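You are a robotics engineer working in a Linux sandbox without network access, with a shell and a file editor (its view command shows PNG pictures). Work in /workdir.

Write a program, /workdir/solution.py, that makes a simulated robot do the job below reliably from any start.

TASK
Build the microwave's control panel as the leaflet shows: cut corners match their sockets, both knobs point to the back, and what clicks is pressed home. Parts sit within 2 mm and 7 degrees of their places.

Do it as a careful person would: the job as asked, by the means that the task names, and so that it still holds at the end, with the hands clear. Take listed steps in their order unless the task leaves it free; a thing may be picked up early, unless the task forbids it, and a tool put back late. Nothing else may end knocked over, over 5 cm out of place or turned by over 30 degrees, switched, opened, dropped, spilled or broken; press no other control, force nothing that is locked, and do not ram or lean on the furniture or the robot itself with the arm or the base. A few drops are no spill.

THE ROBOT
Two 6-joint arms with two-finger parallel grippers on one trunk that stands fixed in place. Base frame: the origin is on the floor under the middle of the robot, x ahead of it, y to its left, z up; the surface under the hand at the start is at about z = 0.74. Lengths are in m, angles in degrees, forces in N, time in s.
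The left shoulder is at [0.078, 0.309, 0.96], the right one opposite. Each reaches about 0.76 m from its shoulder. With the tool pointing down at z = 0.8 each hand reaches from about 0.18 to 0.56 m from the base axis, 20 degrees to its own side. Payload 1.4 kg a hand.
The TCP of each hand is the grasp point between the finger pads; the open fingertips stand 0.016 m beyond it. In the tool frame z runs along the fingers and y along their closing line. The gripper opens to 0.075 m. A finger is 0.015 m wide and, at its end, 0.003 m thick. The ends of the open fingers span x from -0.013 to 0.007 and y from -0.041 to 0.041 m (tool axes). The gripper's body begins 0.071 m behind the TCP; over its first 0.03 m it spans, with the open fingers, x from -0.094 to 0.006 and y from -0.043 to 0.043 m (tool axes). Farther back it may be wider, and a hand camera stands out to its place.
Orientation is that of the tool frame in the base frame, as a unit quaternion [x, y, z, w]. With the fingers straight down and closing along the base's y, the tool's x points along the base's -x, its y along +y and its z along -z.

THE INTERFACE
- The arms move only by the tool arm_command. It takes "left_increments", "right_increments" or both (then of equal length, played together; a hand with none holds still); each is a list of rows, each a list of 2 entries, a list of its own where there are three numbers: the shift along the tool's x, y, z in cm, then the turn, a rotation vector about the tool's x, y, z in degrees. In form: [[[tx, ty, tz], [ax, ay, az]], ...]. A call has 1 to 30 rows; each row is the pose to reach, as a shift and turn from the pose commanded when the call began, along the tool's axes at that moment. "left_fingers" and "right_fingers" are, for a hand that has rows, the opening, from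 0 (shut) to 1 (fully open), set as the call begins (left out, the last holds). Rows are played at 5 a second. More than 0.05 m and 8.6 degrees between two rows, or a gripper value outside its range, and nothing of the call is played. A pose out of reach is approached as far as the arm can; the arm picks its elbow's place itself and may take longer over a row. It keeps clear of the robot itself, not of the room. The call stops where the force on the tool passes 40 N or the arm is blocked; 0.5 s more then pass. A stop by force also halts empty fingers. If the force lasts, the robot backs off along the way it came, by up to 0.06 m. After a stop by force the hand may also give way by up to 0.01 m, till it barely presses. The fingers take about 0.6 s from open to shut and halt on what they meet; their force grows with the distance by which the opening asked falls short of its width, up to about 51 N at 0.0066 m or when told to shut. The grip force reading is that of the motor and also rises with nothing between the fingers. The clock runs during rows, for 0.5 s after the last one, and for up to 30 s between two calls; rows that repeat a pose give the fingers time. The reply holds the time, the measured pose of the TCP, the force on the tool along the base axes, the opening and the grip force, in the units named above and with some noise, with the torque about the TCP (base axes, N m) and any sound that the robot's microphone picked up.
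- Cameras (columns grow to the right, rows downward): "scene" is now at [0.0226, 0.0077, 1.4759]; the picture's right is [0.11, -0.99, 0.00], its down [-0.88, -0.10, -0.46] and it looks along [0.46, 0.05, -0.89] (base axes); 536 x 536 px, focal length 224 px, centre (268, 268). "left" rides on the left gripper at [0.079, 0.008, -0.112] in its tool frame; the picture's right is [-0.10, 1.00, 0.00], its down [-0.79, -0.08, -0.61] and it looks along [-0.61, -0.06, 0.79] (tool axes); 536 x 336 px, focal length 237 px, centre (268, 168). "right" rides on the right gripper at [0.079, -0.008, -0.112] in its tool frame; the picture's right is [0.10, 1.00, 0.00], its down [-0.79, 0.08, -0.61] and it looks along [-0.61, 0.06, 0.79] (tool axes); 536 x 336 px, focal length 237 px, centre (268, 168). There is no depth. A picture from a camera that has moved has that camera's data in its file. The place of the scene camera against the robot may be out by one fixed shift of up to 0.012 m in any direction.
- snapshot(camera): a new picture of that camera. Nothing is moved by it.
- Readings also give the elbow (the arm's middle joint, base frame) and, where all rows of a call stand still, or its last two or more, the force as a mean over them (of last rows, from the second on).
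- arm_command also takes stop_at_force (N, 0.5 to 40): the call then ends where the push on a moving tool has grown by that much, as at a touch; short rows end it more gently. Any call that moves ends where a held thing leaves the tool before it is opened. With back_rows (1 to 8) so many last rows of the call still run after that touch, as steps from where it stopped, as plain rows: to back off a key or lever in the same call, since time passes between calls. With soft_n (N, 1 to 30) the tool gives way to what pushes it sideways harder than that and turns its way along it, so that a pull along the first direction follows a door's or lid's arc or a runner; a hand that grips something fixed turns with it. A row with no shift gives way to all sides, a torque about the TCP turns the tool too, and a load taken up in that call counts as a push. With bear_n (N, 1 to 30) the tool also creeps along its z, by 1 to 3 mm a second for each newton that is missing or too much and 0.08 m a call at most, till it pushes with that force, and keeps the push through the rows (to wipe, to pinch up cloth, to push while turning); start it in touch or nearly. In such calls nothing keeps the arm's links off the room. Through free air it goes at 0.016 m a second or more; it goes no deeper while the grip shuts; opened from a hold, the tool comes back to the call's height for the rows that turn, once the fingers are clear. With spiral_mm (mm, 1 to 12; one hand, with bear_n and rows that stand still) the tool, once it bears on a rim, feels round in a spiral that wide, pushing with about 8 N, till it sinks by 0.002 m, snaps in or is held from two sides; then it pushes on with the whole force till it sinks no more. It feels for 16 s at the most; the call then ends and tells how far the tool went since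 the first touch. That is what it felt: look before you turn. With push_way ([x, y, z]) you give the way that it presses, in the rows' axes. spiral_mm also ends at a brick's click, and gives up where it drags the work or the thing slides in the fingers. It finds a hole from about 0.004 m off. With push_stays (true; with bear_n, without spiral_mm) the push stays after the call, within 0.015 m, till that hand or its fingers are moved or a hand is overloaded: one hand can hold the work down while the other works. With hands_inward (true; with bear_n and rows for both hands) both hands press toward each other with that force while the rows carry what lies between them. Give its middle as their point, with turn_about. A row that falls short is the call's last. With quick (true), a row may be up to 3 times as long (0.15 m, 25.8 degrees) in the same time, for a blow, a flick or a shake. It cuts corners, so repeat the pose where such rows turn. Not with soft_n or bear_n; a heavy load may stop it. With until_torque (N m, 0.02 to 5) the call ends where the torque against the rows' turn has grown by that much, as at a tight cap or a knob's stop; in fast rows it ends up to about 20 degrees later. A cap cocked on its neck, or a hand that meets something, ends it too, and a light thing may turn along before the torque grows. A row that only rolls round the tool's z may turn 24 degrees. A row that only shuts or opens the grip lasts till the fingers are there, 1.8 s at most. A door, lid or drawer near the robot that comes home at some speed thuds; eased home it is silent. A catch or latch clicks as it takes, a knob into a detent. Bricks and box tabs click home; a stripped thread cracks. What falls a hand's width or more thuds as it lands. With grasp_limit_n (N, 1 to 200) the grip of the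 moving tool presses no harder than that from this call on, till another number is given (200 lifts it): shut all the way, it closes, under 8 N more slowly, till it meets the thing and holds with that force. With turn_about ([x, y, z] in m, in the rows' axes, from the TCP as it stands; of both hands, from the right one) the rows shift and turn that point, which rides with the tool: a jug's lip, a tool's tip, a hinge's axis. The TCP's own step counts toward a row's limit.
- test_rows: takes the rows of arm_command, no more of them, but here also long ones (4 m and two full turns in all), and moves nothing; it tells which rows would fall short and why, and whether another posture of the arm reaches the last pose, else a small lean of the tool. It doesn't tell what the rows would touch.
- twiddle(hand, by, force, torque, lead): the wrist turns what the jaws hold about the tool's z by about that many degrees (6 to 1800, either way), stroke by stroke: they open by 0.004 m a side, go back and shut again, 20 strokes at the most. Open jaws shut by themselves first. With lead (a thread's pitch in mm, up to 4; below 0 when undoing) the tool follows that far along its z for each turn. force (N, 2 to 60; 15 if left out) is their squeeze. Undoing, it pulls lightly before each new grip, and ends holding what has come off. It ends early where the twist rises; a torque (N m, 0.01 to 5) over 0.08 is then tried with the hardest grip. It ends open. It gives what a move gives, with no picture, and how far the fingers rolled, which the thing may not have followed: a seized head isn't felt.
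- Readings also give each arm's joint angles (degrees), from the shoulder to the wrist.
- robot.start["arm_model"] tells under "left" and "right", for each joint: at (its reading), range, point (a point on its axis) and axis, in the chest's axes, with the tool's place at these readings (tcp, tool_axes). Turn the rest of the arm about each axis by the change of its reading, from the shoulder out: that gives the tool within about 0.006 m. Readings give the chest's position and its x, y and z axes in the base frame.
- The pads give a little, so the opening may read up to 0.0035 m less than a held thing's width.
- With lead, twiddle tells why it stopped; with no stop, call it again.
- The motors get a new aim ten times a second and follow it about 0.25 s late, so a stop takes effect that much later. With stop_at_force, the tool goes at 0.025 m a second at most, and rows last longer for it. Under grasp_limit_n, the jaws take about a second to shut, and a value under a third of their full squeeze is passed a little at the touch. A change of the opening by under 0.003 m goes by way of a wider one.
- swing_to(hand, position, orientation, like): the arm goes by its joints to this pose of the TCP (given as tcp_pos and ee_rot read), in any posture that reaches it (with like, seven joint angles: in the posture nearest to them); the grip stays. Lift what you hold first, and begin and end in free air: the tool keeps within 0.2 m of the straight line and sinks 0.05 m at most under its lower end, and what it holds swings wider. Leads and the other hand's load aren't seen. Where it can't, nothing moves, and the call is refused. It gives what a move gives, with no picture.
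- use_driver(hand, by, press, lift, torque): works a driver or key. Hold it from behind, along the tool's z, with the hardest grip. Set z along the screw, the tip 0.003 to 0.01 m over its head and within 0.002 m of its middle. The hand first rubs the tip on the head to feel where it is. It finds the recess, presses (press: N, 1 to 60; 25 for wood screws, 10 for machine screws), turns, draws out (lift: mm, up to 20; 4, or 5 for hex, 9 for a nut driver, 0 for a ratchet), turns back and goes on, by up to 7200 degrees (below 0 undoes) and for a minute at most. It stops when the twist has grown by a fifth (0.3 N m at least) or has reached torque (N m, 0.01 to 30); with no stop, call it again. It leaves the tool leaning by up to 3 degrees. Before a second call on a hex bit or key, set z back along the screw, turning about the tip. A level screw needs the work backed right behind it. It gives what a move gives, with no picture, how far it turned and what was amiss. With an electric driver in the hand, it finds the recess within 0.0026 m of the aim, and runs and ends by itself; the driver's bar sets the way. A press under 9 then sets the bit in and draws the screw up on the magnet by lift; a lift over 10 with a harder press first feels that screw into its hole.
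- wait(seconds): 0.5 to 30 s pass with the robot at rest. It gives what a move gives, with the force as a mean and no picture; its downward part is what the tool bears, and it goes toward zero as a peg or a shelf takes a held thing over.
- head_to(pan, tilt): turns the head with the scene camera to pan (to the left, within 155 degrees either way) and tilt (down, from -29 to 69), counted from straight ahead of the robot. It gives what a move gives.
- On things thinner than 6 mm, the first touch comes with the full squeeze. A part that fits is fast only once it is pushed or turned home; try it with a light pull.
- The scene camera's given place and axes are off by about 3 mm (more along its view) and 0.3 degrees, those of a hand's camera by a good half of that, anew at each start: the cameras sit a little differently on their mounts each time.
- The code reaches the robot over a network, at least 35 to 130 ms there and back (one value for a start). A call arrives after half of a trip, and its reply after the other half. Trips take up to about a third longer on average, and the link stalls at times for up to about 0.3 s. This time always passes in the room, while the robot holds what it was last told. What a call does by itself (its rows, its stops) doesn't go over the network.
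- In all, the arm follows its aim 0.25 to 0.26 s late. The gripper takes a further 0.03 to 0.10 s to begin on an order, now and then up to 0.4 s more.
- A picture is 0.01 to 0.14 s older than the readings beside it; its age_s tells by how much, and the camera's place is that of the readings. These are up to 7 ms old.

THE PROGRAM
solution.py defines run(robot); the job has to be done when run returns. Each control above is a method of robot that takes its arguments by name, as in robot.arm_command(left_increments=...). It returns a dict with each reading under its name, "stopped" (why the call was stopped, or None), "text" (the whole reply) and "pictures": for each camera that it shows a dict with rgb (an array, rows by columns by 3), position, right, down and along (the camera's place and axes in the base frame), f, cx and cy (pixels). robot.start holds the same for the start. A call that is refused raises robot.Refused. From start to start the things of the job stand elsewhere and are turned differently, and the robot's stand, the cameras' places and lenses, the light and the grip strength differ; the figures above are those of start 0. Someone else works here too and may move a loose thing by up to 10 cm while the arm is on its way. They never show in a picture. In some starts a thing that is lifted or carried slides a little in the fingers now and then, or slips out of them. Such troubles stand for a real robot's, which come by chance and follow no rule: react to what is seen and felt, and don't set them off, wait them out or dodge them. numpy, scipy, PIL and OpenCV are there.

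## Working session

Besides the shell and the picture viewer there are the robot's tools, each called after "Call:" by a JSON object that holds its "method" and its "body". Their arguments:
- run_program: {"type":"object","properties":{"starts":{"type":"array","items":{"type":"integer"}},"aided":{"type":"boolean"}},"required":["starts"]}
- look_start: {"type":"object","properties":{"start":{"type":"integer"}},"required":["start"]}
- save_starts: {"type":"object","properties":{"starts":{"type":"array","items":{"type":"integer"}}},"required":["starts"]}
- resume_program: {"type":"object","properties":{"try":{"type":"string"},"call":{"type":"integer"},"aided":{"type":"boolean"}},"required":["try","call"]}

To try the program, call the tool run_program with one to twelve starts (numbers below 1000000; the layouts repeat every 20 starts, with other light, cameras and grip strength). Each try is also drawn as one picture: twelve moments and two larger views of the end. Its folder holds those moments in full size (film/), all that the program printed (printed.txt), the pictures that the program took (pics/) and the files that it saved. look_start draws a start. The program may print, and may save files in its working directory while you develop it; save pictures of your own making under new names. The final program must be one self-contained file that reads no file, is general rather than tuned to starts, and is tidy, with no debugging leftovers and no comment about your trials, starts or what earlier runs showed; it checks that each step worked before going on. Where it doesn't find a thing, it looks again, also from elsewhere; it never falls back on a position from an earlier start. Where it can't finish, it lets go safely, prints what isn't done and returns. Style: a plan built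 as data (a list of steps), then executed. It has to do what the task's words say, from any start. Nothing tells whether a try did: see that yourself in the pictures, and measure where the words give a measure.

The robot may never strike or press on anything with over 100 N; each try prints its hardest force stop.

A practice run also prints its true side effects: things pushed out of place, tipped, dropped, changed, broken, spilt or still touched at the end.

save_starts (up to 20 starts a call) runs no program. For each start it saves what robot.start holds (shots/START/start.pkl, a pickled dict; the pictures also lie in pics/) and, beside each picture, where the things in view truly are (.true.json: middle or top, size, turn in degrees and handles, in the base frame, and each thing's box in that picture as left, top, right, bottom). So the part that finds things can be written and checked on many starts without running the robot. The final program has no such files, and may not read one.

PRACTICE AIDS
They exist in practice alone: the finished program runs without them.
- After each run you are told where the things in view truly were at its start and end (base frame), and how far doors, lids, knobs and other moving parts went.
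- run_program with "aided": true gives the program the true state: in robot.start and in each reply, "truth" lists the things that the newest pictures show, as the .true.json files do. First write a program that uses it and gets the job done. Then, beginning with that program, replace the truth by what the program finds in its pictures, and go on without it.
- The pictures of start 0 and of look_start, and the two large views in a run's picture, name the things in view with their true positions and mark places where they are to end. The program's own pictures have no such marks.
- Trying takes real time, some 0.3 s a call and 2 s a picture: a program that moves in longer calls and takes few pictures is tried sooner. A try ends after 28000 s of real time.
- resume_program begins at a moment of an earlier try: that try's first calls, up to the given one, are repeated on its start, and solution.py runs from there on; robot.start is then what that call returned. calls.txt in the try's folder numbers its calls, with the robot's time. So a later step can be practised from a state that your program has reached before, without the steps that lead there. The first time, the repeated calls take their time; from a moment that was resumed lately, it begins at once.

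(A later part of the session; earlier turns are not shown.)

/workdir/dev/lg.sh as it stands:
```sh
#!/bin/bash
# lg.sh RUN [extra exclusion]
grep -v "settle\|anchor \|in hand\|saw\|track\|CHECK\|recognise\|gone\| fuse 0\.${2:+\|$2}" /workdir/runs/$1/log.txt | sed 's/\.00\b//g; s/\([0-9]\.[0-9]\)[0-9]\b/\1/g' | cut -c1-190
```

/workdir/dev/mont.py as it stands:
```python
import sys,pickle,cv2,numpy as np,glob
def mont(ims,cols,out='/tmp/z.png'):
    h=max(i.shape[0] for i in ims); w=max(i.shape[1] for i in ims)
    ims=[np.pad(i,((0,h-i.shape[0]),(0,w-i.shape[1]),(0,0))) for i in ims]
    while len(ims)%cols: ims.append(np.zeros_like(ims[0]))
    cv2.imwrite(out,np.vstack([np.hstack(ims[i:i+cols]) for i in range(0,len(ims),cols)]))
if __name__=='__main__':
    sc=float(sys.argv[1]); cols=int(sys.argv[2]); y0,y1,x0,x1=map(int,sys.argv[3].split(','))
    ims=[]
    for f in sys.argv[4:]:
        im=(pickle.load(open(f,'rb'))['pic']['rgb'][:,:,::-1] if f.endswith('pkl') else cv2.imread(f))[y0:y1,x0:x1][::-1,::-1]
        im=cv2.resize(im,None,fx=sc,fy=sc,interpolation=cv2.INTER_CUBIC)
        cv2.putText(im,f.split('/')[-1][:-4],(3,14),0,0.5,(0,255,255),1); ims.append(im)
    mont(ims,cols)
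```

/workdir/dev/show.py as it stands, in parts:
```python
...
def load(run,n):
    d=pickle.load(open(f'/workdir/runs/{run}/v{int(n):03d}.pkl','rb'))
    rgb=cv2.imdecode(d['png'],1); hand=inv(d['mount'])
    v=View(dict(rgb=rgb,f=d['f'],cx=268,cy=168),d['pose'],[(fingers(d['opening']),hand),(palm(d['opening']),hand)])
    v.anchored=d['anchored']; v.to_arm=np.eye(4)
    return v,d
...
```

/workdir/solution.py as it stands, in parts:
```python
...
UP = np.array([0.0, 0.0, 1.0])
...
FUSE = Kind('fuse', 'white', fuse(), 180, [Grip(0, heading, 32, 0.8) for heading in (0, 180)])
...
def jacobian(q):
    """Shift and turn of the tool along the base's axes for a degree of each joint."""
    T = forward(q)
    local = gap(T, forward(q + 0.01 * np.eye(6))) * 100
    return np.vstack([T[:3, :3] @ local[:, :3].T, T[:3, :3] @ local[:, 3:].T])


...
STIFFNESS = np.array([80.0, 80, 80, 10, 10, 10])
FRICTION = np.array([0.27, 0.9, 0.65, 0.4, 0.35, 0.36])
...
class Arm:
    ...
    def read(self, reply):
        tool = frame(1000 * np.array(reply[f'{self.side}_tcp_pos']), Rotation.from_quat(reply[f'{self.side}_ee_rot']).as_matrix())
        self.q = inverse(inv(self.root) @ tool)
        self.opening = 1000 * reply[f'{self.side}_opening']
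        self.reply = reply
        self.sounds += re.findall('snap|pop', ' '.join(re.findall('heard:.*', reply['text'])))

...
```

View /tmp/z.png

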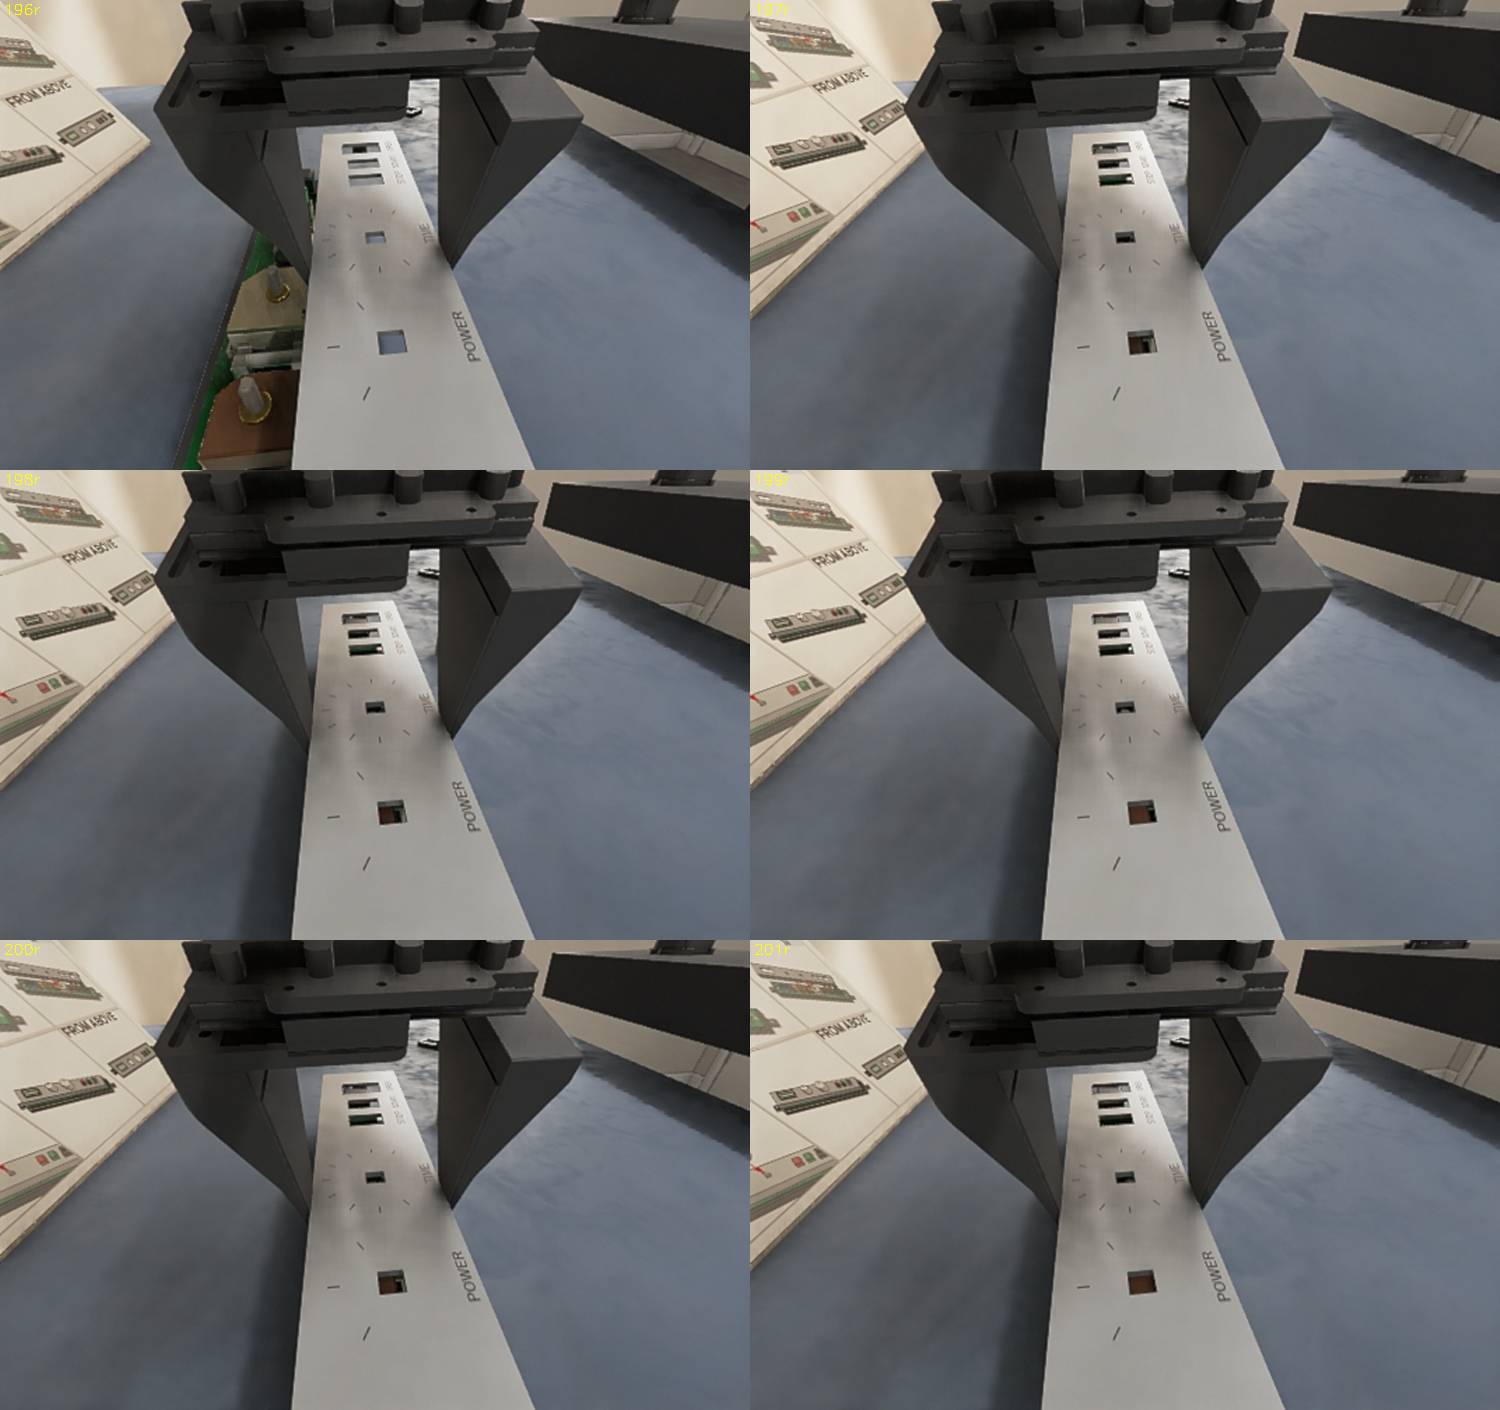

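```bash
cd /workdir; for r in runs/02[4-8]_start*; do r=$(basename $r); if grep -q "PICK fascia" runs/$r/log.txt; then echo "== $r"; dev/lg.sh $r | awk '/PICK/{f=($4=="fascia")} f&&/SEAT|felt|ends|TEXT|TROUBLE|POKE|way/' | cut -c1-110 | head -22; fi; done
```

```text
== 024_start1
c591 v189 SEAT -90.6 pitch 16.2 heading -0.9 leeway 53.5 tip 10.0
c594 v190  way [0 0 16.3 0 0 0] [0 0 -3]
c609 v195 POKE [503.2 70.7 40.1] left pitch 16 heading 0
c618 v196 TEXT [heard: snap stops so far: 1, the hardest at 40 N stopped in row 11 (left hand): the force on t
c618 v196 TROUBLE the left arm was stopped: stopped in row 11 (left hand): the force on the tool passed its li
c619 v196 TEXT [stops so far: 1, the hardest at 40 N]
c620 v196 TEXT [stops so far: 1, the hardest at 40 N]
c622 v196 TEXT [stops so far: 1, the hardest at 40 N]
c625 v197 TEXT [stops so far: 1, the hardest at 40 N]
c628 v198 TEXT [stops so far: 1, the hardest at 40 N]
c631 v199 TEXT [stops so far: 1, the hardest at 40 N]
c634 v200 TEXT [stops so far: 1, the hardest at 40 N]
c637 v201 TEXT [stops so far: 1, the hardest at 40 N]
c640 v202 TEXT [stops so far: 1, the hardest at 40 N]
c643 v203 TEXT [stops so far: 1, the hardest at 40 N]
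c644 v203 TEXT [stops so far: 1, the hardest at 40 N]
c646 v203 TEXT [stops so far: 1, the hardest at 40 N]
c649 v204 TEXT [stops so far: 1, the hardest at 40 N]
c652 v205 TEXT [stops so far: 1, the hardest at 40 N]
c655 v206 TEXT [stops so far: 1, the hardest at 40 N]
c658 v207 TEXT [stops so far: 1, the hardest at 40 N]
c661 v208 TEXT [stops so far: 1, the hardest at 40 N]
== 024_start2
c596 v189 SEAT -90.6 pitch 15.8 heading -90.7 leeway 31.4 tip 4.4
c600 v190  way [0 0 16.3 0 0 0] [0 0 -3]
c613 v195 POKE [503.3 25.5 40.1] left pitch 23 heading -60
== 025_start1
== 027_start1
c594 v169 SEAT -90.6 pitch 15.9 heading -90.6 leeway 32.6 tip 5.5
c597 v170  way
c609 v172    felt [0 0 -1.5] [-0.4 1.1 8.6 0.0 -0.3 0.1]
c611 v173    felt [0 0 -1.5] [1.6 -0.1 7.1 0.1 -0.2 -0.2]
c612 v173    felt [0 0 -1.5] [-0.8 1.0 7.0 0.1 -0.4 0.1]
c613 v173    felt [0 0 -1.5] [1.4 -0.1 7.1 0.0 -0.3 -0.2]
c614 v173    felt [0 0 -1.5] [-0.6 1.5 7.9 0.1 -0.5 0.1]
c615 v173    felt [0 0 -1.5] [1.5 0.0 8.1 0.1 -0.4 -0.2]
c616 v173    felt [0 0 -1.5] [-0.7 1.1 7.9 0.3 -0.5 0.1]
c617 v173    felt [0 0 -1.5] [1.1 -0.0 7.1 0.2 -0.5 -0.1]
c618 v173    felt [0 0 -1.5] [-1.2 0.6 6.7 0.1 -0.7 -0.1]
c619 v173    felt [0 0 -1.5] [1.1 0.3 7.1 -0.2 -0.4 0.0]
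c620 v173    felt [0 0 -1.5] [-1.5 2.1 7.9 -0.1 -0.4 0.5]
c621 v173    felt [0 0 -1.5] [1.2 0.8 7.3 0.3 -0.5 -0.0]
c622 v173    felt [0 0 -1.5] [-0.9 1.2 7.6 0.3 -0.7 -0]
c623 v173    felt [0 0 -1.5] [1.4 -0.5 7.5 0.5 -0.8 -0.4]
c624 v173    felt [0 0 -1.5] [-1.6 0.5 7.4 0.7 -0.8 -0.1]
c625 v173    felt [0 0 -1.5] [0.8 -0.7 6.7 0.6 -0.7 -0.4]
c626 v173    felt [0 0 -1.5] [0.8 -0.6 7.0 0.3 -0.6 -0.5]
c627 v173    felt [0 0 -1.5] [0.8 -0.4 7.4 0.0 -0.4 -0.5]
c628 v173    felt [0 0 -1.5] [-1.4 0.8 7.1 0.0 -0.4 0.1]
c629 v173    felt [0 0 -1.5] [1.3 0.3 7.1 -0.0 -0.4 0.0]
== 028_start1
c705 v195 SEAT -90.6 pitch 16.1 heading -90.7 leeway 32.2 tip 5.2
c709 v196  way [0 0]
c721 v198    felt [0 0 -1.5] [1.0 0.3 12.6 0.2 -0.5 -0.0]
c724 v199  way [0 0]
c726 v200    felt [0 0 -1.5] [1.4 2.3 12.5 0.7 -0.4 -0.2]
c729 v201  way [0.7 0.7]
c731 v202    felt [0 0 -1.5] [1.9 1.7 12.8 0.6 -0.3 -0.2]
c734 v203  way [-0.7 -0.7]
c738 v204    felt [0 0 -1.5] [-0.0 3.0 13.0 0.7 -0.5 0.1]
c741 v205  way [0.7 -0.7]
c760 v208    felt [0 0 -1.5] [1.9 1.6 12.7 0.6 -0.3 -0.0]
c763 v209  way [-0.7 0.7]
c772 v211    felt [0 0 -1.5] [-0.3 3.0 13.0 0.4 -0.4 0.0]
c775 v212 TROUBLE the fascia does not go in
c800 v217 TROUBLE the selector does not sit right
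c886 v244 TROUBLE the selector is nowhere to be seen
c962 v268 TROUBLE the selector is nowhere to be seen
c1038 v292 TROUBLE the selector is nowhere to be seen
c1114 v316 TROUBLE the selector is nowhere to be seen
c1190 v340 TROUBLE the selector is nowhere to be seen
c1266 v364 TROUBLE the selector is nowhere to be seen
c1266 v364 TROUBLE the selector could not be fitted
== 028_start3
c721 v190 SEAT -91 pitch 22.6 heading -0.7 leeway 48.0 tip 11.8
c725 v191  way [0 0]
c744 v194    felt [0 0 -1.5] [5.5 11.8 16.6 2.0 -1.2 0.7]
c747 v195  way [0 0]
c765 v198 TROUBLE the fascia has shifted in the fingers
c782 v201 TROUBLE the timer does not sit right
== 028_start6
c553 v159 SEAT -88.0 pitch 15.3 heading 1.7 leeway 54.3 tip 10.0
c557 v160  way [0 0]
c576 v163    felt [0 0 -1.5] [1.3 3.0 15.1 0.8 -0.5 -0.0]
c579 v164  way [0 0]
c584 v166 TROUBLE the fascia has shifted in the fingers
c609 v171 TROUBLE the selector does not sit right
== 028_start7
c594 v160 SEAT -92.4 pitch 36.5 heading -2.4 leeway 69.1 tip 10.5
c598 v161  way [0 0]
c611 v163    felt [0 0 -1.5] [2.1 8.3 15.7 1.6 -0.8 0.5]
c614 v164  way [0 0]
c621 v165    felt [0 0 -1.5] [0.7 1.9 7.7 0.2 -0.2 0.4]
c623 v166    felt [0 0 -2.5] [1.0 1.7 5.1 -0.1 -1.0 0.5]
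c623 v166     ends [2.3 7.9]
c624 v166    felt [0 0 -3.5] [0.7 1.5 5.1 -0.0 -1.0 0.4]
c624 v166     ends [2.3 8]
c625 v166    felt [0 0 -3.5] [0.7 1.9 3.0 -0.5 -0.9 0.4]
c625 v166     ends [0.5 5.5]
c626 v166    felt [0 0 -2] [0.9 2.4 3.0 0.2 -0.9 0.5]
c627 v166    felt [0 0 -2] [0.9 2.5 1.2 -0.4 -0.3 0.5]
c638 v168 TROUBLE the fascia does not sit right
c647 v171 TROUBLE the timer does not sit right
c647 v171 TROUBLE no hand can take the timer
c647 v171 TROUBLE no hand can take the timer
c647 v171 TROUBLE no hand can take the timer
c647 v171 TROUBLE no hand can take the timer
c647 v171 TROUBLE no hand can take the timer
c647 v171 TROUBLE no hand can take the timer
c647 v171 TROUBLE the timer could not be fitted
```

```bash
cd /workdir; python3 dev/show.py 028_start1 7 0,130,330,440 196r; cp /tmp/z.png /tmp/z1.png; python3 dev/show.py 028_start1 2.5 wide 174r 175r 176r 177r
```

```text
(no output)
```

View /tmp/z1.png

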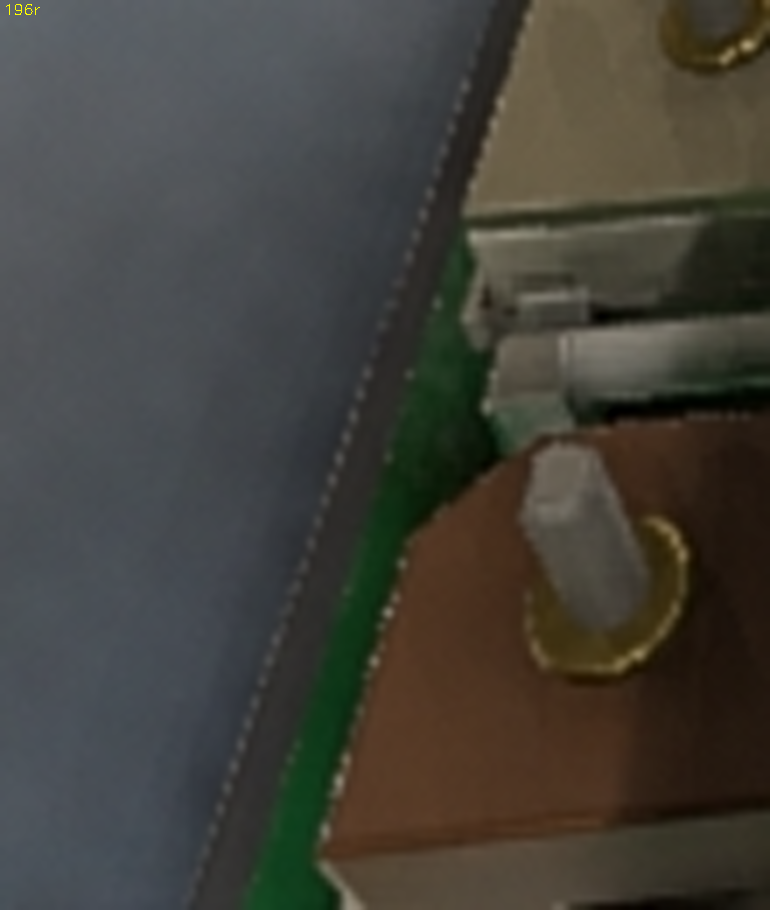

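```bash
cd /workdir; dev/lg.sh 028_start5 | awk '/^c(13[5-9]|1[4-9][0-9]|20[0-9]) /' | head -50; echo ....; dev/lg.sh 028_start5 | awk '/^c(39[89]|4[0-6][0-9]) /' | cut -c1-150 | head -70
```

```text
c135 v40 PICK fuse [518.5 331] 67.6 left cost 0.4 width 32 opening 52 pitch 37 heading 67.6
c138 v41   inspect [519.7 327.7 11.8] 68.4 0.7 [[e fuse [523 317 755] [752 758] -114 0] [ block [523 317 747] [740 754] -114 0]]
c144 v43   gripped 30.5 54.8
c148 v45 SEAT -88.8 pitch 37 heading -87.9 leeway 23.1 tip -1.3
c152 v46   MISS True [0.8 4.6 26.5 1.0 0.0 -0.0] [[e fuse [560 48 791] [788 795] 89 3]]
c156 v47   MISS True [0.9 -0.3 8.8 0.0 0.1 -0.3] [[e fuse [555 48 774] [770 777] 89 2]]
c157 v47    felt [0 0 -1] [1.8 -0.3 5.0 0.1 -0.7 -0.5]
c158 v48   MISS True [2.1 -0.8 5.2 0.2 -0.7 -0.7] [[e fuse [554 47 770] [766 774] 88 3]]
c158 v48 NOTE lay 1.3 -0.8
c162 v49   AFTER fuse 1 [-0.0 2.1 -0.2 5.6 -0 -0.4] 0.7 0.7 [[e fuse [556 44 771] [766 775] 107 4]]
c163 v49 NOTE centre
c169 v50 NOTE width 0.5
c172 v50 POKE fuse left pitch 23 heading -30
c179 v51   poked 10 [-5.5 1.7 -6.8]
c182 v52   AFTER fuse 1 [0.1 1.7 0.2 0.7 0 -0.1] 0.7 0.7 []
c183 v52 NOTE centre
c193 v53 NOTE width 31
c196 v53 POKE fuse left pitch 23 heading -30
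c202 v54   poked 10 [-3.3 3.6 -8.7]
c203 v54   poked 17 [-4.7 2.3 -9.6]
c206 v55   AFTER fuse 1 [0.0 0.8 0.1 1.2 0 -0.1] 0.7 0.7 []
c207 v55 NOTE centre
....
c398 v94 PICK timer [587.2 378.3] 51.6 left cost 0.5 width 42 opening 62 pitch 37 heading 51.6
c401 v95   inspect [590.3 378.5 1] 52.6 0.8 [[ timer [592 364 758] [740 775] 51 0]]
c407 v97   gripped 40.9 54.8
c411 v99 SEAT -88.8 pitch 35.9 heading -88.7 leeway 15.8 tip 7.8
c415 v100   MISS True [-3.2 2.7 21.7 0.2 0.3 0.4] [[ timer [558 22 796] [778 814] -90 1]]
c415 v100  way [1 -1]
c420 v101   MISS True [-2.4 2.6 8.7 4.1 3.9 -0.0] [[ timer [557 20 783] [763 804] -90 5]]
c421 v101    felt [0 0 -2.2] [-3.0 3.4 2.8 4.4 4.3 -0.0]
c422 v101    felt [0.7 -0.7 -2.2] [-4.1 3.0 3.8 4.8 3.8 0.7]
c423 v101    felt [1.2 -1.2 -2.2] [-4.3 0.0 2.4 3.9 4.2 0.6]
c424 v101    felt [1.8 -1.8 -2.2] [-4.0 -0.1 2.3 3.7 4.2 0.6]
c425 v101    felt [0 0 -2] [-3.8 -0.0 2.1 0.0 0.2 0.1]
c426 v102   MISS True [-2.2 0.0 4.3 0.0 0.0 -0.0] [[ timer [555 21 778] [760 796] -90 1]]
c426 v102   gauge -1.0
c428 v102  way [-1 1]
c434 v103   MISS True [2.7 -4.2 6.3 -4.3 -3.8 -0.3] [[ timer [552 16 780] [759 800] -90 6]]
c440 v104   MISS True [3.2 -4.7 8.7 -4.8 -4.1 0] [[ timer [552 16 782] [762 803] -90 7]]
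c446 v105   MISS True [2.6 -1.7 5.5 -3.9 -4.6 -0.1] [[ timer [555 17 779] [758 799] -90 6]]
c447 v105    felt [0 0 -2.2] [3.8 -1.5 5.0 -4.0 -4.6 0.3]
c448 v105    felt [-0.7 0.7 -2.2] [-0.8 1.9 5.1 -4.1 -3.9 0.1]
c449 v105    felt [-1.2 1.2 -2.2] [-1.1 2.3 5.2 -4.0 -4.1 0.1]
c450 v105    felt [-1.8 1.8 -2.2] [-1.5 2.0 5.3 -3.7 -4.1 0.2]
c451 v105    felt [0 0 -2] [2.1 2.4 4.2 0.2 -1.2 0.4]
c452 v106   MISS True [2 3.7 5.1 0.4 -1.2 0.3] [[ timer [559 16 779] [761 797] -89 1]]
c452 v106   gauge 1.1
c454 v106  way [-1 -1]
c460 v107   MISS True [3.5 3.1 10.9 4.4 -3.9 -0.2] [[ timer [557 16 785] [765 805] -90 5]]
c461 v107    felt [0 0 -2.2] [2.2 2.0 4.3 4.0 -4.5 -0.0]
c462 v107    felt [-0.7 -0.7 -2.2] [1.9 2.0 5.2 4.4 -4.5 -0.1]
c463 v107    felt [-1.2 -1.2 -2.2] [1.5 1.4 5.7 4.4 -4.6 0.0]
c464 v107    felt [-1.8 -1.8 -2.2] [1.1 -0.7 3.5 4.1 -4.7 -0.0]
c465 v107    felt [0 0 -2] [3.8 -1.3 3.9 -0.0 -1.1 -0.5]
c466 v108   MISS True [2.1 -0.2 4.9 -0.2 -1.4 -0.2] [[ timer [555 17 779] [761 797] -90 1]]
c466 v108   gauge 0.5
c468 v108  way [1 1]
c468 v108 TROUBLE the left arm does not reach there
```

```bash
cd /workdir
cat > dev/wt.py <<'E'
import sys,pickle,re,glob
sys.path[:0]=['/workdir','/workdir/dev']
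from solution import *
rows={}
for run in sorted(glob.glob('/workdir/runs/02[78]_start*')):
    try: log=open(run+'/log.txt').read()
    except: continue
    picks=[(int(c),n) for c,n in re.findall(r'c(\d+) v\d+ PICK (\w+)',log)]
    f=open(run+'/moves.pk','rb'); ms=[]
    while True:
        try: ms.append(pickle.load(f))
        except EOFError: break
    for m in ms:
        if not m['learn']: continue
        name=[n for c,n in picks if c<=m['call']][-1:] 
        name=name[0] if m['held'] and name else 'none'
        lag=m['aims'][-1]-m['q']-m['way']*FRICTION
        J=jacobian(m['joints']); d=np.degrees(np.degrees(J[:3].T@UP)/1000/STIFFNESS)
        if m['moved'][1:4].all(): rows.setdefault(name,[]).append(np.r_[lag[1:4],d[1:4]])
base=np.mean(rows['none'],0)
for n,r in rows.items():
    r=np.array(r); print(n,len(r),r[:,:3].mean(0),'per N',r[:,3:].mean(0),'N',((r[:,:3]-base[:3])*r[:,3:]).sum(0)/(r[:,3:]**2).sum(0))
E
python3 dev/wt.py; python3 dev/show.py 028_start5 4 tip 47r 48r 49r 50r; cp /tmp/z.png /tmp/z1.png
```

```text
none 4387 [-0.06  0.07 -0.05] per N [-0.27 -0.19 -0.09] N [ 0.12  0.   -0.09]
fuse 58 [-0.04 -0.18  0.05] per N [-0.37 -0.21 -0.23] N [-0.05  1.15 -0.24]
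buzzer 41 [ 0.07 -0.35  0.14] per N [-0.38 -0.22 -0.34] N [-0.32  1.83 -0.15]
relay 40 [ 0.08 -0.44  0.16] per N [-0.35 -0.19 -0.18] N [-0.39  2.66 -0.46]
display 29 [-0.03 -0.15  0.05] per N [-0.34 -0.17  0.  ] N [-0.1   1.23  0.8 ]
timer 155 [ 0.08 -0.61 -0.19] per N [-0.37 -0.2  -0.23] N [-0.4   3.34  0.83]
selector 28 [-0.08 -0.37  0.03] per N [-0.34 -0.18 -0.09] N [0.07 2.33 0.53]
microswitch 57 [-0.02 -0.2   0.1 ] per N [-0.35 -0.19 -0.12] N [-0.1   1.43 -0.78]
door 29 [-0.   -0.2   0.17] per N [-0.34 -0.17  0.03] N [-0.16  1.5   1.63]
start 22 [-0.6   1.1  -0.84] per N [-0.34 -0.19 -0.17] N [ 1.68 -4.68 -0.52]
stop 24 [ 0.04 -0.28  0.07] per N [-0.34 -0.19 -0.16] N [-0.28  1.74 -0.15]
fascia 150 [-0.49 -0.27  0.05] per N [-0.33 -0.18 -0.09] N [ 1.3   1.82 -0.3 ]
```

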